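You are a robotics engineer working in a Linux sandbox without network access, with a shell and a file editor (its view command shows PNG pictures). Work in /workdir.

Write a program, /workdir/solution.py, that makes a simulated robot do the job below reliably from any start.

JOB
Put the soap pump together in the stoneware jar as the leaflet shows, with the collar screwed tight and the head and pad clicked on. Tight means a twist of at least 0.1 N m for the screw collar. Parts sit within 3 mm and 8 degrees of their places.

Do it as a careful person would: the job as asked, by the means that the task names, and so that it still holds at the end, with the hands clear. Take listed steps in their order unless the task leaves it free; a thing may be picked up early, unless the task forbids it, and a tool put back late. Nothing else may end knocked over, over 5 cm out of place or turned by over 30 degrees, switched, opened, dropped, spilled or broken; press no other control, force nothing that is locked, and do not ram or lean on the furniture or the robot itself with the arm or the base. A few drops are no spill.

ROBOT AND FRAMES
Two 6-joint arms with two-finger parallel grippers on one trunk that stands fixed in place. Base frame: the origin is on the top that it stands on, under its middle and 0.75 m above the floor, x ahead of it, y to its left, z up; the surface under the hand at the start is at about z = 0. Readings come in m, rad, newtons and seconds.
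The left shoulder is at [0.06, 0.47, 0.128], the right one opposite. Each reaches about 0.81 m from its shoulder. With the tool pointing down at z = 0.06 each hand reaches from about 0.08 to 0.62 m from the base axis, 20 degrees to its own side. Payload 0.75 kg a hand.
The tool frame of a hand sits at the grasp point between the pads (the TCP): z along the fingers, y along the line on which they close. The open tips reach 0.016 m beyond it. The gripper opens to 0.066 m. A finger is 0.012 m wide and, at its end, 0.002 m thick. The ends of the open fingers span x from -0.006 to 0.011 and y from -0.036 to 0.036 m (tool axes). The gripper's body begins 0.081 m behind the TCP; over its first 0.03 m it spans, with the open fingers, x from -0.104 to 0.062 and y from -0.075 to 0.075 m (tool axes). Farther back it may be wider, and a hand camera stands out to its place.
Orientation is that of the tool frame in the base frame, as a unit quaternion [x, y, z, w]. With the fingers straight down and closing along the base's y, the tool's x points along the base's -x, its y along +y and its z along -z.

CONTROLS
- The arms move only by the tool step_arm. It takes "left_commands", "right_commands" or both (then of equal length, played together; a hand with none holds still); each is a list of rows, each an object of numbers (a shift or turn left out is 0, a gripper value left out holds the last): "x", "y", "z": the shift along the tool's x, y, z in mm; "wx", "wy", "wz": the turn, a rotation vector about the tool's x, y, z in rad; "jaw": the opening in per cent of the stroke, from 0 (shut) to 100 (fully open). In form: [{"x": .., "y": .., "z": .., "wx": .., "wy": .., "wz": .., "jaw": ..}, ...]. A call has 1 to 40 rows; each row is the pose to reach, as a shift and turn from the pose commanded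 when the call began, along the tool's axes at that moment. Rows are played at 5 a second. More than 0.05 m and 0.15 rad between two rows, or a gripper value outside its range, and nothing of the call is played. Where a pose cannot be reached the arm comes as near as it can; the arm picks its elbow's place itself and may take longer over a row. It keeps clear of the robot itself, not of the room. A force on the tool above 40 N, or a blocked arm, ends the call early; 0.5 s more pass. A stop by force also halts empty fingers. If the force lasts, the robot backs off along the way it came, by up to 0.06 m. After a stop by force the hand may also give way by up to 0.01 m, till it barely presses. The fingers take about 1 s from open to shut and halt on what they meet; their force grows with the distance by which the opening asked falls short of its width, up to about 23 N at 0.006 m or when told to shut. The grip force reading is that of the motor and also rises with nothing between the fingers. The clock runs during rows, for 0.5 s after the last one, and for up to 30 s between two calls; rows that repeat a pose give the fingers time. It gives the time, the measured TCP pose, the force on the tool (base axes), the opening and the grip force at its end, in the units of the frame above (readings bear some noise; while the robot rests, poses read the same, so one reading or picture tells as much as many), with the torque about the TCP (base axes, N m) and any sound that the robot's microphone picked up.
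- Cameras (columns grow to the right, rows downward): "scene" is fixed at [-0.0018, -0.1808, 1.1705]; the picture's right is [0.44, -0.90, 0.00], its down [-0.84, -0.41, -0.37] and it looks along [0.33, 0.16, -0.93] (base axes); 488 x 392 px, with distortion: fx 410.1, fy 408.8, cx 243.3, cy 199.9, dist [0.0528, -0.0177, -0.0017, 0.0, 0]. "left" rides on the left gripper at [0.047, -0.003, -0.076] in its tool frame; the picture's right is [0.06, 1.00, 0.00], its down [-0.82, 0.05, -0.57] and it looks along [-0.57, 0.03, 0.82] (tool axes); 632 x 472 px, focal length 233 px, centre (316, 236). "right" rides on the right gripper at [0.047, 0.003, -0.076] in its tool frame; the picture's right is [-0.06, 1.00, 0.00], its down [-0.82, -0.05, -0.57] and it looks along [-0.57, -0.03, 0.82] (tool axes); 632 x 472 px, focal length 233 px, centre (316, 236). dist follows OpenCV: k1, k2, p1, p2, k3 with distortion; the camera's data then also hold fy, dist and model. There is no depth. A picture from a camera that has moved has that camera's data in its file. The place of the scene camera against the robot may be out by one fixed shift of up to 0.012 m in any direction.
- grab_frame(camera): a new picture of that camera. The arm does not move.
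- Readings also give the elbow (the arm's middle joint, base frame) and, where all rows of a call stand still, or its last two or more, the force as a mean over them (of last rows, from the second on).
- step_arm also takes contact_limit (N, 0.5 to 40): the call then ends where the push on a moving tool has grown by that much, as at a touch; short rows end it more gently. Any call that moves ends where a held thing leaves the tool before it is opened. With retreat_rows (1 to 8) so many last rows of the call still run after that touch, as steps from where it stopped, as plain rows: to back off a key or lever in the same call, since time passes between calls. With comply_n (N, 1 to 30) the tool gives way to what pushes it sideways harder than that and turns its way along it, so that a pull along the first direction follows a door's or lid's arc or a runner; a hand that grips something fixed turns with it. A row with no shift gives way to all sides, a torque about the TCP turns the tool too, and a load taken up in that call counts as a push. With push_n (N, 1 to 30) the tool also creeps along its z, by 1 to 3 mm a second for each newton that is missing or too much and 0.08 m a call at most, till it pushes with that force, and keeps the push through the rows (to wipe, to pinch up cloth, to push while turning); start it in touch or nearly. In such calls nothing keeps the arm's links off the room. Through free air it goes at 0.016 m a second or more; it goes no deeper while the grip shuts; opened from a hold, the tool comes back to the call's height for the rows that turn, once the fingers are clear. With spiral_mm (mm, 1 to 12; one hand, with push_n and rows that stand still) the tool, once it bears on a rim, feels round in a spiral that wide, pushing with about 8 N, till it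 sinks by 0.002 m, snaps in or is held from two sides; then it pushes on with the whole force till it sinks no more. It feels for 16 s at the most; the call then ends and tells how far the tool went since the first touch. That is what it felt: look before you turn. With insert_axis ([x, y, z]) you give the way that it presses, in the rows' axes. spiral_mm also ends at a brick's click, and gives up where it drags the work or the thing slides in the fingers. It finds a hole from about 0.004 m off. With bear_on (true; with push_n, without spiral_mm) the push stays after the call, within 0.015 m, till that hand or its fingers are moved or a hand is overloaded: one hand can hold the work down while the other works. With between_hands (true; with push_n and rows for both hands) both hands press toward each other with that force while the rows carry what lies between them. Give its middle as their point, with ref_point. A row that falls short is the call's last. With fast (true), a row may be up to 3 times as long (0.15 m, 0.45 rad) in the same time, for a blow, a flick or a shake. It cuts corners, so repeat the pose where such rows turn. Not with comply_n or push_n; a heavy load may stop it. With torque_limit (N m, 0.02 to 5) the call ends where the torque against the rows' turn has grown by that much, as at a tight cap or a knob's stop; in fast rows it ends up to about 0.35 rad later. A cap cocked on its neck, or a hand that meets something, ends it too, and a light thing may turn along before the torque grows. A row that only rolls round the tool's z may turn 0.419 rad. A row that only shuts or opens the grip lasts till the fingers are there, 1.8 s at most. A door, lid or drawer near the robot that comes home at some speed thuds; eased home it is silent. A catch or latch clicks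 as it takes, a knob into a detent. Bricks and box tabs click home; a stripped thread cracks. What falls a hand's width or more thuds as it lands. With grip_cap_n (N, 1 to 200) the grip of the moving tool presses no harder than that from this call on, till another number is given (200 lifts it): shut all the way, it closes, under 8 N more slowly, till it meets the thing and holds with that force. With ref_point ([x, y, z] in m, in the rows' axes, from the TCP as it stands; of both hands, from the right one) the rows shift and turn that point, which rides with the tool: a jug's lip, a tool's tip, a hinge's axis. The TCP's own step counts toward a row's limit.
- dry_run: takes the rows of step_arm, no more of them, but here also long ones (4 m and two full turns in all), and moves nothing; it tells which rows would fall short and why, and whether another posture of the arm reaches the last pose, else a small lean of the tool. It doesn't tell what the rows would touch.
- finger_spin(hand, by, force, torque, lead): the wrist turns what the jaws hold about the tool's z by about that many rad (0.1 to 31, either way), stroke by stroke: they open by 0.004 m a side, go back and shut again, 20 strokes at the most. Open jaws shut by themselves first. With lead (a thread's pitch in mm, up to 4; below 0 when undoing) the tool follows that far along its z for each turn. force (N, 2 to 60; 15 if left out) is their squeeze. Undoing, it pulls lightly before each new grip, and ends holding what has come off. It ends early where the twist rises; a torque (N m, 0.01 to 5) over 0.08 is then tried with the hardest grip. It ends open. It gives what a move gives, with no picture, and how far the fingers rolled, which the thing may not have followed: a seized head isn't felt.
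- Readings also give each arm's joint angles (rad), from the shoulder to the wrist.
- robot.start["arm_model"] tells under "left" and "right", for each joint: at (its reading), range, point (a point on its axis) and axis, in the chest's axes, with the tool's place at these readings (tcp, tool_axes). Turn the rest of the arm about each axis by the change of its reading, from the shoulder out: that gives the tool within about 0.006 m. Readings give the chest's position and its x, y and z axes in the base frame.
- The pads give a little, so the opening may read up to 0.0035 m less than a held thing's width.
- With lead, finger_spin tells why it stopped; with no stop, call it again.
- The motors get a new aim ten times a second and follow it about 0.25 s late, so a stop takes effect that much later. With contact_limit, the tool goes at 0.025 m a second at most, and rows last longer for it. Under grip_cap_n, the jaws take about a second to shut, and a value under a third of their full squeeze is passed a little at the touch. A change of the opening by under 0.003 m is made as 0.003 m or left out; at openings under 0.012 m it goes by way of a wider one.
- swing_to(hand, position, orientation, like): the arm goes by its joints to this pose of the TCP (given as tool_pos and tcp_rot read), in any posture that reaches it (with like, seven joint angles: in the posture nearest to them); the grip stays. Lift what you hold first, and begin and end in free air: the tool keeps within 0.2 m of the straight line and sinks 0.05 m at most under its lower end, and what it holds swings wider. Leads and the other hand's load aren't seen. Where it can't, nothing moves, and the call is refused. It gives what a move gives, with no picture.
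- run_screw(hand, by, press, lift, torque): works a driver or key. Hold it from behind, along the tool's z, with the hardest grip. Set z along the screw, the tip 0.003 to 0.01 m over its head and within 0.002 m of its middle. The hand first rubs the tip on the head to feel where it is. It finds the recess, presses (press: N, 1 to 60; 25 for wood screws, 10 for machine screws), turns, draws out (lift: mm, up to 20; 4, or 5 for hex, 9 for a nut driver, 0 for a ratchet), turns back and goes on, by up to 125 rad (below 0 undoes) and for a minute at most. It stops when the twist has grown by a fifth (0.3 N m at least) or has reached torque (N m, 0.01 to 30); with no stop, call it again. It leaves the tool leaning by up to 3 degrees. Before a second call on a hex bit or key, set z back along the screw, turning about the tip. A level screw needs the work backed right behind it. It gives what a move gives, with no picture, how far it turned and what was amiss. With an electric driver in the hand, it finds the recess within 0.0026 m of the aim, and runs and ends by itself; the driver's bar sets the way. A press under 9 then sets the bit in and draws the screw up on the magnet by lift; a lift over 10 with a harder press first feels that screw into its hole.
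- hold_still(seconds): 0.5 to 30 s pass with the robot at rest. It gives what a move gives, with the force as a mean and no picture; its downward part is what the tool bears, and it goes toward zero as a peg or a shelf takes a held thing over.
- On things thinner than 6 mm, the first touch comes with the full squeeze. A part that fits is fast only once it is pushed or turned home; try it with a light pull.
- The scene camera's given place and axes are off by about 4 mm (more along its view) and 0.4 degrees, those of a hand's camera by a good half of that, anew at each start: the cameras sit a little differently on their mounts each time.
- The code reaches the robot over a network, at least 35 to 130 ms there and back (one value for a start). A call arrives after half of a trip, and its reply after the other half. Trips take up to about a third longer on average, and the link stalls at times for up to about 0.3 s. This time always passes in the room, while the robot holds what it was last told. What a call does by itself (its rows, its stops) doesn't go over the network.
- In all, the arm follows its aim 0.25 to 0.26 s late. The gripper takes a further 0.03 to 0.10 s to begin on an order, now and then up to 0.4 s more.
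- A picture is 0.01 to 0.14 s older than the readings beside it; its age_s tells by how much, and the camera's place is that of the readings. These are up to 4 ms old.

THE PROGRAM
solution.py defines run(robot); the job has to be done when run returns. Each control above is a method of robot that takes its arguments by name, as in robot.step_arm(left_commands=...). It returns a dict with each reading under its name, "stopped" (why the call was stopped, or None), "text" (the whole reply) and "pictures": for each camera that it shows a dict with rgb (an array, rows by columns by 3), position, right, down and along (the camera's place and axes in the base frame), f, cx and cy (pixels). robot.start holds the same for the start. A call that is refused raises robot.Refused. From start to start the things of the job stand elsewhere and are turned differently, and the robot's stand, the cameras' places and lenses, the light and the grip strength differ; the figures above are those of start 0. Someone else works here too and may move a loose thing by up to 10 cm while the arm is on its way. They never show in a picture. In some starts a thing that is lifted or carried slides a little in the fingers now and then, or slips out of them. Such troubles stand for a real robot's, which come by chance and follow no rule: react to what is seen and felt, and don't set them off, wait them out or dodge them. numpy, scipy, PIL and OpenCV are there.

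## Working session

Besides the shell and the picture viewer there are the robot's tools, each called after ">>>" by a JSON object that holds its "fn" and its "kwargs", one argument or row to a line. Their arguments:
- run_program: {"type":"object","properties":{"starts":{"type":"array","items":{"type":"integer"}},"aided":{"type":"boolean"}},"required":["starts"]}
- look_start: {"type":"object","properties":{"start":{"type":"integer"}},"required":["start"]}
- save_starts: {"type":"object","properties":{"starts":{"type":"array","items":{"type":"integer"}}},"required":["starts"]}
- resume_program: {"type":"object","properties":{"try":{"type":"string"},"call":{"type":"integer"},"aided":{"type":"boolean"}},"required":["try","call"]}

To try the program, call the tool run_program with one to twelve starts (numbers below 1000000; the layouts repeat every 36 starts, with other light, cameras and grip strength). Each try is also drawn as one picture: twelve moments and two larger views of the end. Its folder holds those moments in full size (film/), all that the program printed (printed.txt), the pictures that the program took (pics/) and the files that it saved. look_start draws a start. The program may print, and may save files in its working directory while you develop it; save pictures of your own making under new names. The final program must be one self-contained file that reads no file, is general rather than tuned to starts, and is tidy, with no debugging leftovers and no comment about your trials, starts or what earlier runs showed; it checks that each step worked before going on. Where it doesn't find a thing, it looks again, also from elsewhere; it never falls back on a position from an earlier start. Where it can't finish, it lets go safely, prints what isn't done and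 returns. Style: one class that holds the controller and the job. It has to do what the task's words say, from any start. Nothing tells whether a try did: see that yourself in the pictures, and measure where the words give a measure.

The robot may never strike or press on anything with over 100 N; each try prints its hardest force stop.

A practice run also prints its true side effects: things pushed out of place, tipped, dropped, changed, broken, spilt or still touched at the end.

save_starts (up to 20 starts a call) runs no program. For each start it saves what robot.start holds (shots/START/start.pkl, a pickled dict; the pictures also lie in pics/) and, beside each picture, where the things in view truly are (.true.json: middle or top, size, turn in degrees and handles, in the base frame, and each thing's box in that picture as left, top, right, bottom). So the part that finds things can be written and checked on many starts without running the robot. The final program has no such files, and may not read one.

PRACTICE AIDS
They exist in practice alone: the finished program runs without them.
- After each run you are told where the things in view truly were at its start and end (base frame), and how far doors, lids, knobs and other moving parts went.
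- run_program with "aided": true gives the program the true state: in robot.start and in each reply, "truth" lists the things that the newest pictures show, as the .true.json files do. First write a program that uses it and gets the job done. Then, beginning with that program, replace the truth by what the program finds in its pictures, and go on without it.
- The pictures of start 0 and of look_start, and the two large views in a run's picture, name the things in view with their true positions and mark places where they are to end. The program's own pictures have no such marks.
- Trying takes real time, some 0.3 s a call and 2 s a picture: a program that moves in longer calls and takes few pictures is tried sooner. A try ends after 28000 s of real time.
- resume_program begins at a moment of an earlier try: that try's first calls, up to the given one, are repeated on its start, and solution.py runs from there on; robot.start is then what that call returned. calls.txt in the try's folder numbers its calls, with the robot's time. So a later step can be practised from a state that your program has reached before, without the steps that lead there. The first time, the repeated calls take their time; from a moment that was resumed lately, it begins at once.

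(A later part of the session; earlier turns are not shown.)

```bash
cd /workdir; cat src/geom.py
```

```text
"""Put the soap pump together in the stoneware jar, using the left arm and its hand camera."""
from types import SimpleNamespace as Record

import cv2
import numpy as np
from scipy.ndimage import distance_transform_edt, map_coordinates
from scipy.spatial import ConvexHull
from scipy.spatial.transform import Rotation

MM = 1e-3
UP = np.array([0., 0., 1.])


# ---------------------------------------------------------------- poses (4 x 4 matrices)

def pose(shift=(0, 0, 0), turn=(0, 0, 0)):
    """Pose from a shift and a rotation vector."""
    T = np.eye(4)
    T[:3, :3] = cv2.Rodrigues(np.array(turn, float))[0]
    T[:3, 3] = shift
    return T


def apply(T, points):
    moved = np.atleast_2d(points) @ np.swapaxes(T[..., :3, :3], -1, -2) + T[..., None, :3, 3]
    return moved[..., 0, :] if np.ndim(points) == 1 else moved


def offset(A, B):
    """Shift and rotation vector that lead from pose B to pose A."""
    turn = A[..., :3, :3] @ np.swapaxes(B[..., :3, :3], -1, -2)
    return np.concatenate([A[..., :3, 3] - B[..., :3, 3], Rotation.from_matrix(turn).as_rotvec()], -1)


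def nudged(T, step):
    """The pose shifted by step[:3] and turned about its own origin by step[3:]."""
    out = pose(T[:3, 3] + step[:3], step[3:])
    out[:3, :3] = out[:3, :3] @ T[:3, :3]
    return out


def raised(T, height):
    return pose(UP * height) @ T


def turned(angle, about=2):
    return pose(turn=np.eye(3)[about] * angle)


def unit(v):
    return v / np.maximum(np.linalg.norm(v, axis=-1, keepdims=True), 1e-12)


inv = np.linalg.inv


# ---------------------------------------------------------------- shapes (given in mm)

def lathe(profile, shift=(0, 0, 0), turn=(0, 0, 0)):
    """Solid of revolution; the (radius, height) profile goes up the outer wall first."""
    return Record(kind='lathe', profile=np.array(profile, float) * MM, T=pose(np.array(shift) * MM, turn))


def sphere(radius, shift):
    return Record(kind='sphere', radius=radius * MM, T=pose(np.array(shift) * MM))


def hull(corners, lines=()):
    corners = np.array(corners, float) * MM
    planes = np.unique(ConvexHull(corners).equations.round(9), axis=0)
    return Record(kind='hull', corners=corners, planes=planes, lines=np.array(lines, float) * MM, T=np.eye(4))


def block(x, y, z):
    corners = [(a, b, c) for a in x for b in y for c in z]
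    lines = [(corners[i], corners[i | bit]) for i in range(8) for bit in (1, 2, 4) if not i & bit]
    return hull(corners, lines)


def piece_edges(piece, eye, step):
    """Points and tangents on the creases and on the outline of a piece seen from the eye."""
    found = []

    def line(a, b):
        count = int(np.clip(np.linalg.norm(b - a) / step, 1, 80))
        found.append((a + (b - a) * (np.arange(count)[:, None] + .5) / count, np.tile(unit(b - a), (count, 1))))

    def circle(centre, radius, u, v):
        count = int(np.clip(2 * np.pi * radius / step, 12, 120))
        angle = np.arange(count)[:, None] * 2 * np.pi / count
        cos, sin = np.cos(angle), np.sin(angle)
        found.append((centre + radius * (u * cos + v * sin), v * cos - u * sin))

    if piece.kind == 'hull':
        for a, b in piece.lines:
            line(a, b)
    elif piece.kind == 'sphere':
        share = min(piece.radius ** 2 / (eye @ eye), 1)
        u = unit(np.cross(eye, (.3, .5, .8)))
        circle(eye * share, piece.radius * np.sqrt(1 - share), u, np.cross(unit(eye), u))
    else:
        for radius, height in np.unique(piece.profile, axis=0):
            if radius:
                circle(UP * height, radius, *np.eye(3)[:2])
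        bearing, distance = np.arctan2(eye[1], eye[0]), np.hypot(eye[0], eye[1])
        for (r1, z1), (r2, z2) in zip(piece.profile[:-1], piece.profile[1:]):
            if z2 > z1 and abs(reach := r1 + (r2 - r1) / (z2 - z1) * (eye[2] - z1)) < distance:
                for angle in bearing + np.arccos(reach / distance) * np.array([1, -1]):
                    out = np.array([np.cos(angle), np.sin(angle), 0])
                    line(r1 * out + z1 * UP, r2 * out + z2 * UP)
    if not found:
        return np.zeros((0, 3)), np.zeros((0, 3))
    return tuple(np.concatenate(column) for column in zip(*found))


def piece_hits(piece, eye, rays):
    """Distance along each unit ray from the eye to the piece, infinite where it misses."""
    with np.errstate(all='ignore'):
        if piece.kind == 'hull':
            slope = rays @ piece.planes[:, :3].T
            cut = -(piece.planes[:, :3] @ eye + piece.planes[:, 3]) / slope
            enter, leave = np.where(slope < 0, cut, -np.inf).max(1), np.where(slope > 0, cut, np.inf).min(1)
            return np.where((enter < leave) & (enter > 0), enter, np.inf)
        along = rays @ eye
        if piece.kind == 'sphere':
            return np.nan_to_num(-along - np.sqrt(along ** 2 - eye @ eye + piece.radius ** 2), nan=np.inf)
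        out = np.full(len(rays), np.inf)
        near = eye @ eye - along ** 2 < (piece.profile ** 2).sum(1).max()
        if near.any():
            (r1, z1), (dr, dz) = piece.profile[:-1].T, np.diff(piece.profile, axis=0).T
            dx, dy, up = rays[near].T[:, :, None]
            a, b = r1 * dz + (eye[2] - z1) * dr, up * dr
            root = dz * np.sqrt((a * dx - b * eye[0]) ** 2 + (a * dy - b * eye[1]) ** 2
                                - (dz * (eye[0] * dy - eye[1] * dx)) ** 2)
            half = dz ** 2 * (eye[0] * dx + eye[1] * dy) - a * b
            cut = (np.array([root, -root]) - half) / (dz ** 2 * (dx * dx + dy * dy) - b * b)
            r, z = np.hypot(eye[0] + cut * dx, eye[1] + cut * dy) - r1, eye[2] + cut * up - z1
            share = (r * dr + z * dz) / (dr * dr + dz * dz)
            on_wall = (cut > 0) & (share >= 0) & (share <= 1) & (np.abs(r * dz - z * dr) < 1e-9)
            out[near] = np.where(on_wall, cut, np.inf).min((0, 2))
        return out


def hits(things, eye, rays):
    """Distance along each ray to the nearest of the things."""
    out = np.full(len(rays), np.inf)
    for thing in things:
        for piece in thing.shape:
            T = thing.T @ piece.T
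            out = np.minimum(out, piece_hits(piece, (eye - T[:3, 3]) @ T[:3, :3], rays @ T[:3, :3]))
    return out


def gap_to(things, points):
    """Rough signed distance from each point to the things, with their hollows filled."""
    out = np.full(points.shape[:-1], np.inf)
    for thing in things:
        for piece in thing.shape:
            T = thing.T @ piece.T
            local = (points - T[:3, 3]) @ T[:3, :3]
            if piece.kind == 'hull':
                out = np.minimum(out, (local @ piece.planes[:, :3].T + piece.planes[:, 3]).max(-1))
            elif piece.kind == 'sphere':
                out = np.minimum(out, np.linalg.norm(local, axis=-1) - piece.radius)
            else:
                radius, height = np.hypot(local[..., 0], local[..., 1]), local[..., 2]
                for (r1, z1), (r2, z2) in zip(piece.profile[:-1], piece.profile[1:]):
                    if z2 > z1:
                        side = (radius - np.interp(height, (z1, z2), (r1, r2))) * (z2 - z1) / np.hypot(r2 - r1, z2 - z1)
                        out = np.minimum(out, np.maximum(side, np.maximum(z1 - height, height - z2)))
    return out


def finger_shape(opening, margin=0.):
    """The two wedge fingers in the tool frame, for an opening in metres."""
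    front, back, front_root, back_root = np.array([[9, 0, 15.5], [-1.3, -.1, 15.4], [18, 19.06, -28.5], [-17.8, 4.54, -28.5]])
    wedge = [(x, y, 15.5 + margin) for x in (-1.3 - margin, 9 + margin) for y in (-margin, .3 + margin)]
    wedge += [(x, y, -74.5) for x in (-35 - margin, 27.4 + margin) for y in (9.2 - margin, 39 + margin)]
    slide = [(x, y, z) for x in (-31, 32) for y in (9, 70) for z in (-74.5, -49.5)]
    lines = np.array([(front, back), (front, front_root), (back, back_root)])
    half, pieces = np.array([0, opening / 2 / MM, 0]), []
    for side in ((1, 1, 1), (1, -1, 1)):
        pieces += [hull((wedge + half) * side, (lines + half) * side), hull((slide + half) * side)]
    return pieces


# ---------------------------------------------------------------- pictures and edge fitting

def make_view(picture):
    """A picture with its camera pose; the square root evens out the noise of dark and bright."""
    rgb, f, cx, cy = (picture[key] for key in ('rgb', 'f', 'cx', 'cy'))
    if 'dist' in picture:
        given, square = (np.array([[f, 0, cx], [0, fy, cy], [0, 0, 1]]) for fy in (picture['fy'], f))
        rgb = cv2.undistort(rgb, given, np.array(picture['dist'], float), None, square)
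    T = pose(picture['position'])
    u, _, v = np.linalg.svd(np.c_[picture['right'], picture['down'], picture['along']])
    T[:3, :3] = u @ v
    image = cv2.GaussianBlur(np.sqrt(rgb.astype(np.float32) + 4) * 16, (0, 0), .7)
    return Record(rgb=rgb, image=image, glitter=glitter_of(image), T=T, f=f, centre=np.array([cx, cy]) - .5, hand=[], covered=None)


def glitter_of(image):
    """Strength of small spots and corners, which straight edges lack."""
    return np.sqrt(np.maximum(cv2.cornerMinEigenVal(image.mean(-1), 5), 0))


def project(view, points):
    local = (points - view.T[:3, 3]) @ view.T[:3, :3]
    return local[..., :2] / np.maximum(local[..., 2:], 1e-3) * view.f + view.centre


def rays_through(view, pixels):
    flat = (pixels - view.centre) / view.f
    return unit(np.concatenate([flat, np.ones_like(flat[..., :1])], -1) @ view.T[:3, :3].T)


def in_frame(view, pixels, border=3):
    return (pixels > border).all(-1) & (pixels < np.array(view.rgb.shape[1::-1]) - border - 1).all(-1)


def sample(image, pixels):
    pixels = pixels.astype(np.float32)
    return cv2.remap(image, pixels[..., 0], pixels[..., 1], cv2.INTER_LINEAR, borderMode=cv2.BORDER_REPLICATE)


def visible_edges(view, thing, others=(), spacing=3):
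    """The thing's edge points that the view shows, with pixel normals and their pull in space."""
    eye, found = view.T[:3, 3], []
    for piece in thing.shape:
        T = thing.T @ piece.T
        local = (eye - T[:3, 3]) @ T[:3, :3]
        points, tangents = piece_edges(piece, local, spacing * max(np.linalg.norm(local), .05) / view.f)
        found.append((apply(T, points), tangents @ T[:3, :3].T))
    points, tangents = (np.concatenate(column) for column in zip(*found))
    total = len(points)
    keep = in_frame(view, project(view, points))
    points, tangents = points[keep], tangents[keep]
    distance = np.linalg.norm(points - eye, axis=1)
    keep = hits([thing, *others], eye, (points - eye) / distance[:, None]) > distance - .6 * MM
    points, tangents = points[keep], tangents[keep]
    pixels = project(view, points)
    along = unit(project(view, points + tangents * 1e-5) - pixels)
    normals = np.c_[-along[:, 1], along[:, 0]]
    local = (points - eye) @ view.T[:3, :3]
    pull = np.c_[normals, -(normals * local[:, :2]).sum(1) / local[:, 2]] * (view.f / local[:, 2:])
    return Record(points=points, pixels=pixels, normals=normals, pull=pull @ view.T[:3, :3].T, total=total)


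def edge_peaks(view, edges, reach):
    """Offsets and weights of the picture's edges that cross each edge normal within reach pixels."""
    steps = np.arange(-reach - .5, reach + .51, .5)
    if not len(edges.pixels):
        return np.zeros((0, len(steps) - 4)), np.zeros((0, len(steps) - 4))
    across = edges.pixels[:, None] + steps[:, None] * edges.normals[:, None]
    along = (edges.normals[:, ::-1] * (1, -1))[:, None]
    profile = sum(sample(view.image, across + side * along) for side in (-1, 0, 1)) / 3
    slope = np.linalg.norm(profile[:, 2:] - profile[:, :-2], axis=2)
    before, here, after = slope[:, :-2], slope[:, 1:-1], slope[:, 2:]
    peak = (here > before) & (here >= after) & (here > 1.5)
    shift = .25 * (before - after) / np.minimum(before - 2 * here + after, -1e-6)
    return steps[2:-2] + np.where(peak, shift, 0), np.where(peak, here ** 2 / (here ** 2 + 36), 0)


def solve_edges(slopes, offsets, weights, prior, expected, blur):
    """Robust step that lays edge points on picture edges; also its information and each point's support."""
    step = np.zeros(slopes.shape[1])
    for _ in range(40):
        near = weights * np.exp(-.5 * ((offsets - (slopes @ step)[:, None]) / blur) ** 2)
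        support = near.sum(1)
        trust = support / (support + .08) / max(blur, 1) ** 2
        target = (near * offsets).sum(1) / np.maximum(support, 1e-12)
        information = (slopes.T * trust) @ slopes
        before, step = step, np.linalg.solve(information + prior, slopes.T @ (trust * target) + prior @ expected)
        if blur <= .7 and np.abs(slopes @ (step - before)).max(initial=0) < .01:
            break
        blur = max(.7, blur * .8)
    return step, information, np.minimum(support, 1)


def fit(thing, views, spread, others=(), reaches=(8, 4, 2), spacing=3, floor=None):
    """Move the thing onto its edges in the views, held to where it is by the spread (6 x 6 or 6 sigmas).

    With floor, which gives the height of points over their support, the thing is also made to rest on that.
    Sets its score, the mean support of its edge points, and how many of them were in sight."""
    held, start = inv(spread if np.ndim(spread) == 2 else np.diag(np.square(spread))), thing.T
    for reach in reaches:
        rows, prior, expected = [], held, offset(start, thing.T)
        for view in views:
            edges = visible_edges(view, thing, [*others, *view.hand], spacing)
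            slopes = np.c_[edges.pull, np.cross(edges.points - thing.T[:3, 3], edges.pull)]
            rows.append((slopes, *edge_peaks(view, edges, reach)))
        if floor:
            points = apply(thing.T, thing.outline)
            heights = floor(points) / (.15 * MM)
            slope = np.r_[UP, np.cross(points[heights.argmin()] - thing.T[:3, 3], UP)] / (.15 * MM)
            prior = held + np.outer(slope, slope)
            expected = np.linalg.solve(prior, held @ expected - slope * heights.min())
        step, information, support = solve_edges(*map(np.concatenate, zip(*rows)), prior, expected, reach / 2)
        thing.T = nudged(thing.T, step)
    thing.score, thing.seen = support.sum() / (len(support) + 5), len(support)
    return thing


def outline(shape):
    """Points spread over the creases and walls of a shape."""
    eyes = np.array([(1, 0, 0), (0, 1, 0), (.7, .7, 0), (.7, -.7, 0), (0, 0, 1)])
    points = np.vstack([apply(piece.T, piece_edges(piece, eye, 6 * MM)[0]) for piece in shape for eye in eyes])
    return np.unique(points.round(4), axis=0)


def best_of(things):
    return max(things, key=lambda thing: thing.score)


def peaks(values, count, apart):
    """Indices of the highest local maxima of a map that lie some cells apart."""
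    values = values.astype(np.float32)
    top = np.argwhere(values >= cv2.dilate(values, np.ones((2 * apart + 1,) * 2, np.uint8)))
    return [tuple(index) for index in top[np.argsort(-values[tuple(top.T)])[:count]]]


def flat(shift, turn):
    """Spread of a thing that stands flat on its support."""
    return [shift, shift, 1e-5, 1e-5, 1e-5, turn]


def variant(thing, T):
    """A copy of the thing at another pose."""
    return Record(**{**vars(thing), 'T': T})


def tilt(T):
    return np.arccos(np.clip(T[..., 2, 2], -1, 1))


def heading(T):
    return np.arctan2(T[..., 1, 0], T[..., 0, 0])


def wrapped(angle):
    return (angle + np.pi) % (2 * np.pi) - np.pi


def angles(step, start=0, stop=360):
    return np.radians(np.arange(start, stop, step))
```

```bash
cd /workdir; cat src/parts.py src/arm.py
```

```text
from geom import *
#--
# ---------------------------------------------------------------- the things of the job

BOARD_TOP = 7 * MM
BOARD_HALF = np.array([135, 195]) * MM
PEGS = [(-95, 85, 4.3, 12), (-100, 15, 4.4, 12), (-100, -50, 8.9, 12.9), (-95, -105, 6.1, 16), (75, -132.6, 4.5, 15),
        (-95, 155, 10.5, 15)]
BOARD = [block((-135, 135), (-195, 195), (0, 6.5)), block((55, 95), (80.5, 185.5), (7, 42.5)),
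         *(lathe([(radius, 7), (radius, top), (0, top)], (x, y, 0)) for x, y, radius, top in PEGS)]
JAR = [lathe([(48, 0), (52, 4.8), (52, 83.6), (46.1, 97.1), (18.6, 104.1), (18.6, 118), (14.8, 118), (14.8, 98)])]
LABEL_HEIGHTS = np.array([37, 54]) * MM
LABEL_WIDTH = np.radians(68)
THREAD_PITCH = 3.75 * MM

# Each part stands on the origin of its own frame, the way up it is built in; tab and spout point along x.
SHAPES = dict(
    seal=[lathe([(12.7, 0), (13.4, 0), (14.6, 1.5), (14.6, 7.3), (18.5, 7.3), (18.5, 11.8), (13.6, 11.8), (12.7, 10.8), (12.7, 0)])],
    barrel=[lathe([(4.5, 0), (7, 0), (12.3, 10), (12.3, 60), (18.2, 60), (18.2, 64), (11, 64), (10.1, 63), (10.1, 10), (4.5, 4)])],
    tube=[lathe([(0, 0), (3.8, 0), (3.8, 56), (9.5, 56), (9.5, 66), (4, 66), (4, 56)])],
    ball=[sphere(7, (0, 0, 7))],
    spring=[lathe([(9.5, 0), (9.5, 28), (7.9, 28), (7.9, 0), (9.5, 0)])],
    piston=[lathe([(0, 0), (9.9, 0), (9.9, 10), (5.5, 10), (5.5, 62), (0, 62)])],
    guide=[lathe([(9.4, 0), (9.4, 5), (16, 5), (16, 8.8), (9.8, 8.8), (9.8, 19), (5.9, 19), (5.9, 0), (9.4, 0)])],
    collar=[lathe([(22.3, 0), (22.3, 27), (10.2, 27), (10.2, 24), (19.5, 24), (19.5, 0), (22.3, 0)])],
    sleeve=[lathe([(11, 0), (11, 14), (5.9, 14), (5.9, 0), (11, 0)]), block((10.8, 22), (-2, 2), (0, 14))],
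    head=[lathe([(7.2, 0), (12, 0), (12, 27), (11, 28), (4.5, 28), (4.5, 33), (0, 33), (0, 17), (6, 17), (6, 1.2), (7.2, 0)]),
          lathe([(4.1, 11), (4.1, 42)], (0, 0, 21.8), (0, np.pi / 2, 0)),
          lathe([(4.1, 0), (4.1, 10.3), (0, 10.3)], (42, 0, 21.8), (0, np.radians(139), 0))],
    pad=[lathe([(5, 6), (5, 0), (15, 0), (15, 9.3), (13.5, 11), (0, 11)])])

# Colours, against that of the board: red and blue tint, their spread, and the range of lightness.
COLOURS = dict(orange=(.27, -.24, .05, -.5, .2), blue=(-.16, .14, .04, -.5, .3), yellow=(.09, -.32, .07, -.5, .3),
               green=(-.23, -.16, .06, -.8, .2), red=(.52, -.06, .1, -.9, .2), white=(.02, -.02, .025, .12, 1),
               black=(.015, .005, .035, -2, -.27), steel=(.01, 0, .06, -2, 1), table=(.17, -.13, .07, -2, .3))

# The leaflet's order. Lengths in mm: the height and width at which a part is gripped; the height of its foot over
# the jar's when seated; how deep it is led into or onto its base; the jaw opening for pressing it home, if it needs that.
STEPS = [
    # name      colour    grip    width  base      seat  lead  press
    ('seal',   'orange', (10.5,), 6,    'jar',    110,  5,    30),
    ('barrel', 'white',  (62,),   36.4, 'seal',   62,   58,   27),
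    ('tube',   'blue',   (63,),   19,   'barrel', 16,   58,   None),
    ('ball',   'steel',  (7,),    14,   'barrel', 81,   2,    None),
    ('spring', 'steel',  (21,),   19,   'barrel', 82,   15,   None),
    ('piston', 'yellow', (52,),   11,   'barrel', 109,  10,   2),
    ('guide',  'green',  (15,),   19.6, 'piston', 121,  50,   None),
    ('collar', 'black',  (18,),   44.6, 'piston', 106,  60,   None),
    ('sleeve', 'red',    (8,),    22,   'piston', 140,  31,   None),
    ('head',   'black',  (7, 10), 24,   'piston', 154,  16,   2),
    ('pad',    'white',  (6,),    30,   'head',   182,  5,    2)]

# Hand camera in the tool frame, and the middle between the ends of the fingers.
MOUNT = pose(np.array([45.9, -2.7, -75.4]) * MM, (-.4905, -.46166, 1.45962))
TIP = np.array([3.8, 0, 15.5]) * MM
TOOL_DOWN = pose(turn=(0, np.pi, 0))
FULL_OPENING = 66 * MM
JOINTS = [0, 1, 3, 4, 5, 6]
CLUTTER_CELL = 10 * MM


def make_part(name, colour, grip, width, base, seat, lead, press):
    points = outline(SHAPES[name])
    low, high = points.min(0), points.max(0)
    return Record(name=name, shape=SHAPES[name], outline=points, middle=(low + high) / 2, height=high[2], colour=colour,
                  grip_heights=np.array(grip) * MM, width=width * MM, base=base, seat=seat * MM, lead=lead * MM,
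                  press=press and press * MM, keyed=len(SHAPES[name]) > 1, T=None, grip=None, views=[], on_jar=False)
from parts import *
class Failure(Exception): pass
class Arm:
#--
    def __init__(self, robot):
        self.robot = robot
        model, chest = robot.start['arm_model']['left'], np.array(robot.start['chest position'])
        self.zero, self.limits = np.array(model['at'])[JOINTS], np.array(model['range'])[JOINTS]
        self.pivots, self.axes = np.array(model['point'])[JOINTS] + chest, unit(np.array(model['axis'])[JOINTS])
        self.twists = np.zeros((6, 4, 4))
        for twist, pivot, axis in zip(self.twists, self.pivots, self.axes):
            twist[:3, :3], twist[:3, 3] = np.cross(np.eye(3), axis), np.cross(pivot, axis)
        self.home = pose(model['tcp'] + chest, Rotation.from_matrix(np.transpose(model['tool_axes'])).as_rotvec())

        # Calibration: a small pose error for the stand and behind each joint, and the place of the jar.
        self.errors, self.link_errors = np.zeros((7, 6)), np.tile(np.eye(4), (7, 1, 1))
        self.doubt = np.diag(np.r_[[.015, .015, .008, .01, .01, .03], ([.0005] * 3 + [.0015] * 3) * 6, .01, .01] ** 2)
        for i, (axis, sigma) in enumerate(zip(self.axes, (.02, .01, .01, .04, .04, .04))):
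            self.doubt[6 * i + 9:6 * i + 12, 6 * i + 9:6 * i + 12] += np.outer(axis, axis) * sigma ** 2

        # Friction: how far each joint ends from its aim after moving backward (row 0) or forward (row 1).
        self.lag = np.array([[5.5, 27, 15, 2.5, 4, 5], [-5.5, 6, 4, -2.5, -3, -5]]) * 1e-3
        self.note(robot.start)
        self.aim, self.jaw, self.mount = self.q.copy(), 100., MOUNT
        self.held, self.parts, self.placed, self.views = None, {}, [], []

    # ------------------------------------------------------------ kinematics

    def chain(self, q, true=True):
        """Tool pose, link frames, joint pivots and joint axes; true adds the calibration."""
        angle = (q - self.zero)[..., None, None]
        joints = np.eye(4) + np.sin(angle) * self.twists + (1 - np.cos(angle)) * (self.twists @ self.twists)
        frames = [np.eye(4)]
        if true:
            frames, joints = [self.link_errors[0]], joints @ self.link_errors[1:]
        for i in range(6):
            frames.append(frames[-1] @ joints[..., i, :, :])
        links = np.stack(frames[1:], -3)
        axes = (links[..., :3, :3] @ self.axes[:, :, None])[..., 0]
        pivots = (links[..., :3, :3] @ self.pivots[:, :, None])[..., 0] + links[..., :3, 3]
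        jacobian = np.concatenate([np.cross(axes, (frames[-1] @ self.home)[..., None, :3, 3] - pivots), axes], -1)
        return Record(tool=frames[-1] @ self.home, frames=frames, pivots=pivots, jacobian=np.swapaxes(jacobian, -1, -2))

    def joints_for(self, T, q=None, true=True):
        """Joint angles for tool poses T, sought from q; NaN where there are none."""
        if q is None:
            away = T[..., :3, 3] - self.pivots[1]
            base = -np.arctan2(away[..., 1], away[..., 0])
            q = np.zeros(T.shape[:-2] + (6,)) + (0, .3, 1.4, 0, 1.4, 0)
            q[..., 0], q[..., 5] = base, (np.arctan2(-T[..., 0, 1], T[..., 1, 1]) + base + np.pi) % (2 * np.pi) - np.pi
        for _ in range(25):
            arm = self.chain(q, true)
            miss = offset(T, arm.tool)
            if np.abs(miss).max() < 1e-7:
                break
            across = np.swapaxes(arm.jacobian, -1, -2)
            step = np.linalg.solve(across @ arm.jacobian + 1e-6 * np.eye(6), across @ miss[..., None])[..., 0]
            q = q + step * .4 / np.maximum(np.abs(step).max(-1, keepdims=True), .4)
        return np.where(np.abs(miss).max(-1, keepdims=True) < 1e-4, q, np.nan)

    def comfort(self, q):
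        """Margin in rad to the joint limits, to a stretched arm or wrist, and of the elbow to the side."""
        elbow_room = (self.pivots[1, 1] + .035 - self.chain(np.nan_to_num(q)).pivots[..., 2, 1]) * 5
        margins = [(q - self.limits[:, 0]).min(-1) - .08, (self.limits[:, 1] - q).min(-1) - .08,
                   q[..., 2] - .42, q[..., 4] - .3, 1.7 - np.abs(q[..., 3]), elbow_room]
        return np.nan_to_num(np.min(margins, 0), nan=-1)

    @property
    def tool(self):
        return self.chain(self.q).tool

    # ------------------------------------------------------------ moving

    def note(self, reading):
        """Take in a reading; the tool's position is read more finely than the joints are."""
        self.reading, self.opening = reading, reading['left_finger_gap']
        q = np.array(reading['left_joint angles'])[JOINTS]
        arm = self.chain(q, true=False)
        read = pose(reading['left_tool_pos'], Rotation.from_quat(reading['left_tcp_rot']).as_rotvec())
        weight = np.repeat([15., 1.], 3)
        self.q = q + np.linalg.lstsq(np.vstack([arm.jacobian * weight[:, None], np.eye(6)]),
                                     np.r_[offset(read, arm.tool) * weight, np.zeros(6)], rcond=None)[0]

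    def send(self, aims, **options):
        """Play joint aims as rows; tells whether all of them were played."""
        for first in range(0, len(aims), 40):
            batch = np.array(aims[first:first + 40])
            steps = offset(inv(self.chain(self.aim, False).tool) @ self.chain(batch, False).tool, np.eye(4))
            rows = [dict(zip(('x', 'y', 'z', 'wx', 'wy', 'wz', 'jaw'), map(float, [*step[:3] / MM, *step[3:], self.jaw])))
                    for step in steps]
            self.note(self.robot.step_arm(left_commands=rows, **options))
            if self.reading['stopped'] or 'out of reach' in self.reading['text']:
                self.aim = self.q.copy()
                return False
            self.aim = batch[-1]
        return True

    def follow(self, path, learn=True):
        """Drive the joints along a path, each led by its friction lag, which is relearnt on arrival."""
        aims, aim, q, way = [], self.aim, self.q, np.full(6, -1)
        for goal in [self.q + np.clip(path[0] - self.q, -1e-3, 1e-3), *path]:
            moves = np.abs(goal - q) > 7e-4
            way = np.where(moves, goal > q, way)
            aim, q = np.where(moves, goal - self.lag[way, range(6)], aim), np.where(moves, goal, q)
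            aims.append(aim)
        if not self.send(self.spaced(aims) + aims[-1:]):
            raise Failure('the arm was stopped: %s' % self.reading['stopped'])
        if learn:
            for joint in np.flatnonzero(way >= 0):
                self.lag[way[joint], joint] += .4 * np.clip(self.q[joint] - q[joint], -.015, .015)

    def spaced(self, aims):
        """The aims with as many in between as the size of a row calls for."""
        out = [self.aim]
        for aim in aims:
            last = out[-1]
            count = int(max(np.abs(aim - last)[:3].sum() * .7 / .048, np.abs(aim - last).sum() / .145)) + 1
            out += [last + (aim - last) * (i + 1) / count for i in range(count)]
        return out[1:]

    def line_to(self, T, stride=.01):
        """Joint path that takes the tool straight to T."""
        start = self.tool
        step = offset(T, start)
        count = int(max(np.linalg.norm(step[:3]) / stride, np.linalg.norm(step[3:]) / .06)) + 1
        path = self.joints_for(np.array([nudged(start, step * (i + 1) / count) for i in range(count)]), np.tile(self.q, (count, 1)))
        if self.comfort(path).min() < -.06:
            raise Failure('a pose is out of reach')
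        return path

    def move(self, T, within=None, stride=.01, tries=6):
        """Go straight to T and, if asked, correct until the finger tips are that near to it."""
        for _ in range(tries if within else 1):
            self.follow(self.line_to(T, stride))
            if within and np.linalg.norm(apply(self.tool, PINCH) - apply(T, PINCH)) < within:
                break

    def set_jaw(self, opening, **options):
        self.jaw = float(np.clip(opening / FULL_OPENING * 100, 0, 100))
        self.send([self.aim] * 7, **options)

    def sync(self, T):
        """Swing to T by an absolute command, after which the commanded pose is known exactly."""
        q = self.joints_for(T)
        T = self.chain(q, False).tool
        self.note(self.robot.swing_to(hand='left', position=T[:3, 3].tolist(), like=np.insert(q, 2, 0).tolist(),
                                      orientation=Rotation.from_matrix(T[:3, :3]).as_quat().tolist()))
        self.aim = q

    # ------------------------------------------------------------ keeping clear

    def known(self, without=None):
        """The board, the jar and the parts whose places are known and that are not in the hand."""
        left_out = [part.name for part in (without, self.held) if part]
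        return [self.board, self.jar] + [part for part in self.parts.values() if part.T is not None and part.name not in left_out]

    def hand_points(self, opening):
        """Points on the fingers and on the gripper's body, in the tool frame."""
        points = []
        for back in (0, 2, 5, 9, 14, 20, 28, 38, 50, 65, 80):
            for across in np.linspace(0, 1, 3 + back // 20):
                x, thick = -1.3 - .375 * back + across * (10.3 + .58 * back), 1.5 + back * (.1 + .33 * across ** .5)
                points += [(x, side * (opening / MM / 2 + y), 15.5 - back) for side in (1, -1) for y in (.1 * back, thick)]
        points += [(x, y, -81) for x in np.linspace(-104, 62, 13) for y in np.linspace(-75, 75, 11)]
        points += [(x, y, z) for x in (-104, -50, 0, 62) for y in np.linspace(-75, 75, 7) for z in (-110, -140)]
        return np.array(points) * MM

    def clearance(self, tools, opening, spare=None, load=None):
        """Least distance to all known things of the hand, and of its load, at each tool pose."""
        points = self.hand_points(opening)
        if load is not None:
            points = np.vstack([points, apply(load, outline(self.held.shape))])
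        points = apply(tools, points)
        things = [self.board, self.jar] + [part for part in self.parts.values() if part not in (spare, self.held)]
        return np.minimum(gap_to(things, points), points[..., 2]).min(-1)

    def travel(self, T, q=None):
        """Bring the tool to T by the lowest way that keeps clear."""
        q = self.joints_for(T) if q is None else q
        if self.comfort(q) < -.06:
            raise Failure('a pose is out of reach')
        start, load = self.tool, self.held.grip if self.held else None
        for height in (0, .06, .1, .14, .18, .22, .26):
            ends = []
            for end, seed in ((start, self.q), (T, q)):
                steps = self.joints_for(np.array([raised(end, h) for h in np.arange(0, max(height - end[2, 3], 0) + .001, .02)]), seed)
                ends.append([seed, *steps[1:][np.cumprod(self.comfort(steps[1:]) > -.06) > 0]])
            between = np.linspace(ends[0][-1], ends[1][-1], 25)
            room = self.clearance(self.chain(between).tool, self.opening, load=load)
            if room.min() > min(.025, .8 * room[0], .8 * room[-1]) and (room[5:-5] > .015).all():
                break
        count = int(np.abs(between[-1] - between[0]).sum() / .14) + 2
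        self.follow([*ends[0][1:], *np.linspace(between[0], between[-1], count)[1:], *ends[1][-2::-1]])

    # ------------------------------------------------------------ looking

    def snap(self):
        """A view from the hand camera, with the joint angles that go with its given pose."""
        view = make_view(self.robot.grab_frame(camera='left')['pictures']['left'])
        self.q = view.q = self.joints_for(view.T @ inv(self.given_mount), self.q, true=False)
        view.opening = self.opening
        return view

    def set_camera(self, view, T):
        view.T, view.tool = T, T @ inv(self.mount)
        view.hand = [Record(shape=finger_shape(view.opening, 1), T=view.tool)]

    def look(self):
        """Take a picture and improve the calibration and the jar's place with it."""
        view = self.snap()
        self.calibrate(view)
        self.views.append(view)
        return view

    def find_mount(self, view):
        """The camera's true pose on the gripper, from the edges of the fingers in its picture."""
        view.T, tries = MOUNT, []
        for depth in (-.006, 0, .006):
            for side in (-.003, 0, .003):
                fingers = Record(shape=finger_shape(view.opening), T=pose(MOUNT[:3, 2] * depth + (0, side, 0)))
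                tries.append(fit(fingers, [view], [.005] * 3 + [.004] * 3, reaches=(25, 12, 6, 3)))
        return inv(max(tries, key=lambda fingers: fingers.score).T) @ MOUNT

    def calibrate(self, view):
        """Kalman update from the edges of the board and the jar; leaves the best camera pose in the view."""
        arm = self.chain(view.q)
        camera, jar = arm.tool @ self.mount, self.jar.T
        effect = np.zeros((8, 44))
        effect[6:, 42:] = np.eye(2)
        for i, (frame, pivot) in enumerate(zip(arm.frames, [self.pivots[0], *arm.pivots])):
            effect[:3, 6 * i:6 * i + 3] = effect[3:6, 6 * i + 3:6 * i + 6] = frame[:3, :3]
            effect[:3, 6 * i + 3:6 * i + 6] = np.cross(frame[:3, :3].T, camera[:3, 3] - pivot).T
        doubt = effect @ self.doubt @ effect.T + np.diag(np.r_[[.0002] * 3, [.001] * 3, 0, 0] ** 2)
        prior, wobble = inv(doubt), np.sqrt(np.diag(doubt)[3:5].max())
        turns = np.arange(-.12, .121, .03) if wobble > .02 else [0]
        reaches = (10, 5, 3) if wobble > .003 else (5, 3)
        tries = [self.match_landmarks(view, camera, jar, prior, (a, b), reaches) for a in turns for b in turns]
        score, shift, information = max(tries, key=lambda result: result[0])
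        self.jar.T = jar
        view.support, view.surprise = score, shift @ prior @ shift
        if score < .25 or view.surprise > 60:
            return self.set_camera(view, camera)
        gain = self.doubt @ effect.T @ prior
        self.doubt = self.doubt - gain @ (doubt - inv(prior + information / 4)) @ gain.T
        self.doubt = (self.doubt + self.doubt.T) / 2
        self.errors += (gain @ shift)[:42].reshape(7, 6)
        self.link_errors = np.array([pose(pivot + error[:3], error[3:]) @ pose(-pivot)
                                     for error, pivot in zip(self.errors, [self.pivots[0], *self.pivots])])
        self.jar.T = pose((*shift[6:], 0)) @ jar
        self.set_camera(view, nudged(camera, shift[:6]))

    def match_landmarks(self, view, camera, jar, prior, first_turn, reaches):
        """Shift of the camera and the jar that best explains the view; also its score and information."""
        self.set_camera(view, nudged(camera, np.r_[0, 0, 0, first_turn, 0]))
        self.jar.T = jar
        for reach in reaches:
            blockers = [self.board, self.jar, *view.hand, *(part for part in self.parts.values() if part is not self.held)]
            if self.held:
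                blockers.append(Record(shape=self.held.shape, T=view.tool @ self.held.grip))
            rows = []
            for mark in (self.board, self.jar):
                edges = visible_edges(view, mark, [thing for thing in blockers if thing is not mark])
                slopes = np.c_[-edges.pull, np.cross(view.T[:3, 3] - edges.points, edges.pull), edges.pull[:, :2] * (mark is self.jar)]
                rows.append((slopes, *edge_peaks(view, edges, reach)))
            back = np.r_[offset(camera, view.T), (jar - self.jar.T)[:2, 3]]
            step, information, support = solve_edges(*map(np.concatenate, zip(*rows)), prior * 4, back, reach / 2)
            self.set_camera(view, nudged(view.T, step[:6]))
            self.jar.T = pose((*step[6:], 0)) @ self.jar.T
        return support.sum() / (len(support) + 30), np.r_[offset(view.T, camera), (self.jar.T - jar)[:2, 3]], information
```

```bash
cd /workdir; cat src/find.py src/job.py; cat /tmp/a.py; cat tools/sv.py
```

```text
from arm import *
class Find(Arm):
#--
    # ------------------------------------------------------------ finding things

    def find_board(self, view):
        """Rough place of the board and the jar: a light rectangle of the board's size with the jar's edges on it."""
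        cell = 4 * MM
        x, y = np.meshgrid(np.arange(0, .8, cell), np.arange(-.4, .7, cell), indexing='ij')
        ground = np.stack([x, y, np.zeros_like(x)], -1)
        light = sample(view.image, project(view, ground))[..., 1:].mean(-1)
        light = np.clip(light - np.percentile(light, 30), 0, 60)
        x, y = np.meshgrid(*[np.arange(-65, 66) * cell] * 2, indexing='ij')
        yaws, contrast = angles(3, -90, 90), []
        for cos, sin in zip(np.cos(yaws), np.sin(yaws)):
            out = np.maximum(np.abs(x * cos + y * sin) - BOARD_HALF[0], np.abs(y * cos - x * sin) - BOARD_HALF[1])
            inner, outer = (out < 0) & (out > -.02), (out > 0) & (out < .02)
            contrast.append(cv2.filter2D(light, -1, inner / inner.sum() - outer / outer.sum()))
        contrast, found = np.array(contrast), []
        for index in peaks(contrast.max(0), 2, 20):
            T = pose(ground[index], UP * yaws[contrast[(..., *index)].argmax()])
            board = best_of(fit(Record(shape=BOARD[:2], T=T @ turned(flip)), [view], flat(.01, .05), reaches=(4, 2))
                            for flip in (0, np.pi))
            jar = self.find_jar([view], raised(board.T, BOARD_TOP), .03)
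            found.append(Record(board=board, jar=jar, score=board.score + jar.score))
        return best_of(found)

    def find_jar(self, views, near, stride):
        """The best fit of the jar within a hand's width of a pose."""
        steps = np.arange(-.12, .121, stride)
        return best_of(fit(Record(shape=JAR, T=pose((x, y, 0)) @ near), views, flat(stride, 1e-5), spacing=5)
                       for x in steps for y in steps)

    def height_over_floor(self, points):
        """Signed distance of points from the table or the board's plate."""
        beside = (np.abs((points - self.board.T[:3, 3]) @ self.board.T[:3, :2]) - BOARD_HALF).max(-1)
        return np.minimum(points[..., 2], np.maximum(beside, points[..., 2] - BOARD_TOP))

    def board_colour(self, view):
        points = apply(self.board.T, np.array([(x, y, BOARD_TOP) for x in np.linspace(-.9, .9, 12) * BOARD_HALF[0]
                                               for y in np.linspace(-.9, .9, 16) * BOARD_HALF[1]]))
        pixels = project(view, points)
        return np.median(sample(view.image, pixels[None])[0, self.in_sight(view, pixels[None])[0]], 0)

    def in_sight(self, view, pixels):
        """Which of a grid of pixels lie in the picture and show neither the hand nor the jar."""
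        if view.covered is None:
            grid = np.stack(np.meshgrid(*(np.arange(0, size, 4.) for size in view.rgb.shape[1::-1])), -1)
            depth = hits([*view.hand, self.jar], view.T[:3, 3], rays_through(view, grid.reshape(-1, 2)))
            view.covered = cv2.dilate(np.isfinite(depth).reshape(grid.shape[:2]).astype(np.float32), np.ones((3, 3)))
        return in_frame(view, pixels) & (sample(view.covered, pixels / 4) < .5)

    def likeness(self, view, pixels, colour):
        """How well a grid of pixels matches a colour, from 0 to 1; steel also has to glitter."""
        red, blue, spread, darkest, lightest = COLOURS[colour]
        tone = np.log(sample(view.image, pixels) / self.white)
        match = np.exp(-.5 * (((tone[..., ::2] - tone[..., 1:2] - (red, blue)) / spread) ** 2).sum(-1))
        if colour == 'steel':
            glitter = sample(view.glitter, pixels) / self.white.mean()
            return match * glitter ** 2 / (glitter ** 2 + .04 ** 2)
        return match * np.interp(tone.mean(-1), (darkest - .08, darkest, lightest, lightest + .08), (0, 1, 1, 0))

    def colour_contrast(self, part, views, others):
        """How much more of the part's colour the views show within its outline than around it."""
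        inner, outer = [[0]], [[0]]
        for view in views:
            corners, eye = project(view, apply(part.T, part.outline)), view.T[:3, 3]
            low, high = corners.min(0), corners.max(0)
            pixels = np.stack(np.meshgrid(*np.linspace(1.2 * low - .2 * high, 1.2 * high - .2 * low, 20).T), -1).reshape(-1, 2)
            rays, match = rays_through(view, pixels), self.likeness(view, pixels[None], part.colour)[0]
            own, other = hits([part], eye, rays), hits([*others, *view.hand], eye, rays)
            clear = in_frame(view, pixels) & np.isinf(own) & np.isinf(hits(view.hand, eye, rays))
            inner.append(match[in_frame(view, pixels) & (own < other)])
            outer.append(match[clear])
        return np.concatenate(inner).mean() - np.concatenate(outer).mean()

    def match(self, part, T, views, spread, reaches=(8, 4, 2), resting=True):
        """A copy of the part fitted from pose T on, scored by its edges and its colour."""
        others = self.neighbours(part, T)
        guess = fit(variant(part, T), views, spread, others, reaches, floor=self.height_over_floor if resting else None)
        guess.edges, guess.contrast = guess.score, self.colour_contrast(guess, views, others)
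        guess.score += guess.contrast / 2
        return guess

    def neighbours(self, part, T):
        """The things that may hide a part at pose T."""
        return [thing for thing in self.known(part) if thing is self.board or thing is self.jar
                or np.linalg.norm((thing.T - T)[:2, 3]) < .06]

    def refine(self, part, T, views, tries, resting=True):
        """The best of several fits from around pose T."""
        spread = np.repeat([3 * MM, .2 * (part.name != 'ball') + 1e-5], 3)
        centre = pose(part.middle)
        starts = [nudged(T @ centre, self.random.normal(size=6) * spread * .8 * (i > 0)) @ inv(centre) for i in range(tries)]
        return best_of(self.match(part, start, views, spread, resting=resting) for start in starts)

    def spots(self, part, views):
        """Places on the table where the views agree on the part's colour, the likeliest first."""
        cell = 3 * MM
        x, y = np.meshgrid(*(np.arange(-half, half, cell) + middle for half, middle in zip(BOARD_HALF + .25, self.board.T[:2, 3])))
        ground = np.stack([x, y, np.zeros_like(x)], -1)
        size, maps = part.outline[:, :2].std() / cell, []
        for height in np.arange(.01, part.height + .008, .01):
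            total, count = 0, 0
            for view in views:
                pixels = project(view, ground + UP * height)
                seen = self.in_sight(view, pixels) * np.exp(-np.linalg.norm(ground - view.T[:3, 3], axis=-1) / .25)
                blurred = cv2.GaussianBlur(self.likeness(view, pixels, part.colour), (0, 0), 1)
                total, count = total + seen * np.sqrt(blurred), count + seen
            level = (total / (count + .15)) ** 2
            maps.append(cv2.GaussianBlur(level, (0, 0), size * .7) - cv2.GaussianBlur(level, (0, 0), size * 2.5))
        score = np.max(maps, 0)
        taken = gap_to([thing for thing in self.known(part) if thing is not self.board], ground + UP * .012) < 2 * MM
        score = np.where(taken, 0, score)
        return [ground[index] for index in peaks(score, 7, 4) if score[index] > max(.2 * score.max(), .01)]

    def ways_to_lie(self, part):
        """Turns in which the part can rest: upright, on its head or on its side."""
        if part.name == 'ball':
            return [np.eye(4)]
        standing = [turned(spin) @ turned(flip, 0) for spin in angles(45 if part.keyed else 360) for flip in (0, np.pi)]
        return standing + [turned(spin) @ turned(side, 0) for spin in angles(30) for side in (np.pi / 2, -np.pi / 2)[:1 + part.keyed]]

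    def laid(self, part, turn, spot):
        """Pose of the part, turned so, with its middle over a spot and resting on what is there."""
        T = pose((*spot[:2], .1)) @ turn @ pose(-part.middle)
        points = apply(T, part.outline)
        return raised(T, -(points[:, 2] - BOARD_TOP * (self.height_over_floor(points * (1, 1, 0) + UP * MM) < 0)).min())

    def search(self, part, views):
        """Seek the part in the views; tells whether it was found."""
        found = []
        for spot in self.spots(part, views):
            middle = spot + UP * (BOARD_TOP + part.height / 2)
            near = [view for view in views if self.in_sight(view, project(view, middle)[None, None]).all()]
            near = sorted(near, key=lambda view: np.linalg.norm(view.T[:3, 3] - spot))[:4]
            if near:
                spread = [6 * MM] * 3 + [.15 * (part.name != 'ball') + 1e-5] * 3
                guesses = [self.match(part, self.laid(part, turn, spot), near[:3], spread, (8, 4)) for turn in self.ways_to_lie(part)]
                guesses.sort(key=lambda guess: .02 * tilt(guess.T) - guess.score)
                guesses = [self.refine(part, guess.T, near, 5) for guess in guesses[:3]]
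                for guess in guesses:
                    guess.views, guess.score = near, guess.score - .015 * tilt(guess.T) - .15 / len(near) ** 2
                found.append(best_of(guesses))
        self.found = found
        if not found or best_of(found).score < .5:
            return False
        part.T, part.views = best_of(found).T, best_of(found).views
        return True

    def map_clutter(self, views):
        """Distance field of what stands beside the board: the space that no view shows to be bare table."""
        low = np.r_[self.board.T[:2, 3] - BOARD_HALF.max() - .2, 0]
        cells = low + np.moveaxis(np.mgrid[:80, :80, :22], 0, -1) * CLUTTER_CELL
        points, seen, bare = cells.reshape(6400, -1, 3), 0, 0
        for view in views:
            pixels, eye = project(view, points), view.T[:3, 3]
            on_table = eye + (points - eye) * eye[2] / np.maximum(eye[2] - points[..., 2:], MM)
            empty = (self.likeness(view, pixels, 'table') > .5) | (self.height_over_floor(on_table * (1, 1, 0) + UP * MM) < 0)
            shown = self.in_sight(view, pixels)
            seen, bare = seen + shown, bare + (shown & empty)
        solid = (seen >= 2) & (bare == 0) & (points[..., 2] > .015) & (gap_to(self.known(), points) > .012)
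        solid = np.maximum.accumulate(solid.reshape(cells.shape[:3])[..., ::-1], 2)[..., ::-1]
        self.clutter = Record(low=low, distance=(distance_transform_edt(~solid) - .5) * CLUTTER_CELL)
from arm import *
class Job(Arm):
#--
    def find_board(self, view):
        """Rough place of the board and the jar: a light rectangle of the board's size with the jar's edges on it."""
        cell = 4 * MM
        x, y = np.meshgrid(np.arange(0, .8, cell), np.arange(-.4, .7, cell), indexing='ij')
        ground = np.stack([x, y, np.zeros_like(x)], -1)
        light = sample(view.image, project(view, ground))[..., 1:].mean(-1)
        light = np.clip(light - np.percentile(light, 30), 0, 60)
        x, y = np.meshgrid(*[np.arange(-65, 66) * cell] * 2, indexing='ij')
        yaws, contrast = np.radians(np.arange(-90, 90, 3)), []
        for cos, sin in zip(np.cos(yaws), np.sin(yaws)):
            out = np.maximum(np.abs(x * cos + y * sin) - BOARD_HALF[0], np.abs(y * cos - x * sin) - BOARD_HALF[1])
            inner, outer = (out < 0) & (out > -.02), (out > 0) & (out < .02)
            contrast.append(cv2.filter2D(light, -1, inner / inner.sum() - outer / outer.sum()))
        contrast, found = np.array(contrast), []
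        for index in peaks(contrast.max(0), 2, 20):
            T = pose(ground[index], UP * yaws[contrast[(..., *index)].argmax()])
            board = best_of(fit(Record(shape=BOARD, T=T @ turned(flip)), [view], flat(.01, .05), reaches=(4, 2)) for flip in (0, np.pi))
            jar = self.find_jar([view], board.T @ pose(UP * BOARD_TOP), .03)
            found.append(Record(board=board, jar=jar, score=board.score + jar.score))
        return best_of(found)

    def find_jar(self, views, near, stride):
        """The best fit of the jar within a hand's width of a pose."""
        steps = np.arange(-.12, .121, stride)
        return best_of(fit(Record(shape=JAR, T=pose((x, y, 0)) @ near), views, flat(stride, 1e-5), reaches=(8, 4, 2), spacing=5)
                       for x in steps for y in steps)

    def begin(self):
        scene = self.find_board(make_view(self.robot.start['pictures']['scene']))
        self.board, self.jar = scene.board, scene.jar
        first = make_view(self.robot.start['pictures']['left'])
        self.given_mount, first.opening = inv(self.chain(self.q, False).tool) @ first.T, self.opening
        self.mount = self.find_mount(first)
        centre = self.board.T[:3, 3]
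        away = centre - self.pivots[1]
        heading = np.arctan2(away[1], away[0])
        self.sync(pose(centre, UP * heading) @ TOOL_DOWN @ turned(.25, 1) @ pose((.02, 0, -.27)))
        self.look()
        for spot, turn, lean in (((-.07, .11), 1.2, .25), ((.07, .1), -2.2, .1), ((.07, -.11), -.9, .35), ((-.07, -.11), .9, .1), ((-.03, 0), 2.3, .3)):
            T = pose(apply(self.board.T, np.r_[spot, 0])[0], UP * (heading + turn)) @ TOOL_DOWN @ turned(lean, 1) @ pose((.02, 0, -.2))
            print(self.comfort(self.joints_for(T)).round(2), end=' ')
            if self.comfort(self.joints_for(T)) > 0:
                self.travel(T)
                self.look()
import sys; sys.path.insert(0,'/workdir/tools')
from sv import *
for i in map(int,sys.argv[1:]):
    s=load(f'/workdir/runs/021_start{i}/survey.pkl'); print(i)
    for n in sorted(s.parts,key=lambda n:s.parts[n].colour in('black','steel')):
        p=s.parts[n]; t0=time.time(); ok=s.search(p,s.views[:5]); t=s.true[n]
        if not ok: print('  ',n,'NOT FOUND',[round(f.score,2) for f in s.found]); continue
        print('  %-6s'%n,'err',(apply(p.T,p.middle)-t.c)*1e3,'tilt %d/%d'%(np.degrees(tilt(p.T)),t.tilt),' '.join('%.2f+%.2f%s'%(f.edges,f.contrast,'*' if f.T is p.T else '') for f in s.found),'%.0fs'%(time.time()-t0))
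    s.map_clutter(s.views[:5]); h=(s.clutter.distance<0).sum(2); cv2.imwrite(f'/tmp/h{i}.png',cv2.resize(cv2.applyColorMap((h*11).astype(np.uint8),cv2.COLORMAP_TURBO)[::-1,::-1],None,fx=5,fy=5,interpolation=0))
import sys; sys.path.insert(0,'/workdir/src')
from find import *
from devlib import *
def load(path,cls=Find):
    d,truth,D=pickle.load(open(path,'rb')); s=object.__new__(cls); s.__dict__.update(d); s.board.shape=BOARD
    for v in s.views: v.image=cv2.GaussianBlur(np.sqrt(v.rgb.astype(np.float32)+4)*16,(0,0),.7); v.glitter=glitter_of(v.image); v.covered=None
    s.true={n:Record(c=apply(D,np.array(truth[t]['centre'])),tilt=truth[t]['tilt'],yaw=truth[t]['yaw']) for n,t in NAMES.items() if t in truth}
    s.parts={r[0]:make_part(*r) for r in STEPS}; s.random=np.random.default_rng(0); s.white=s.board_colour(s.views[0])
    return s
```

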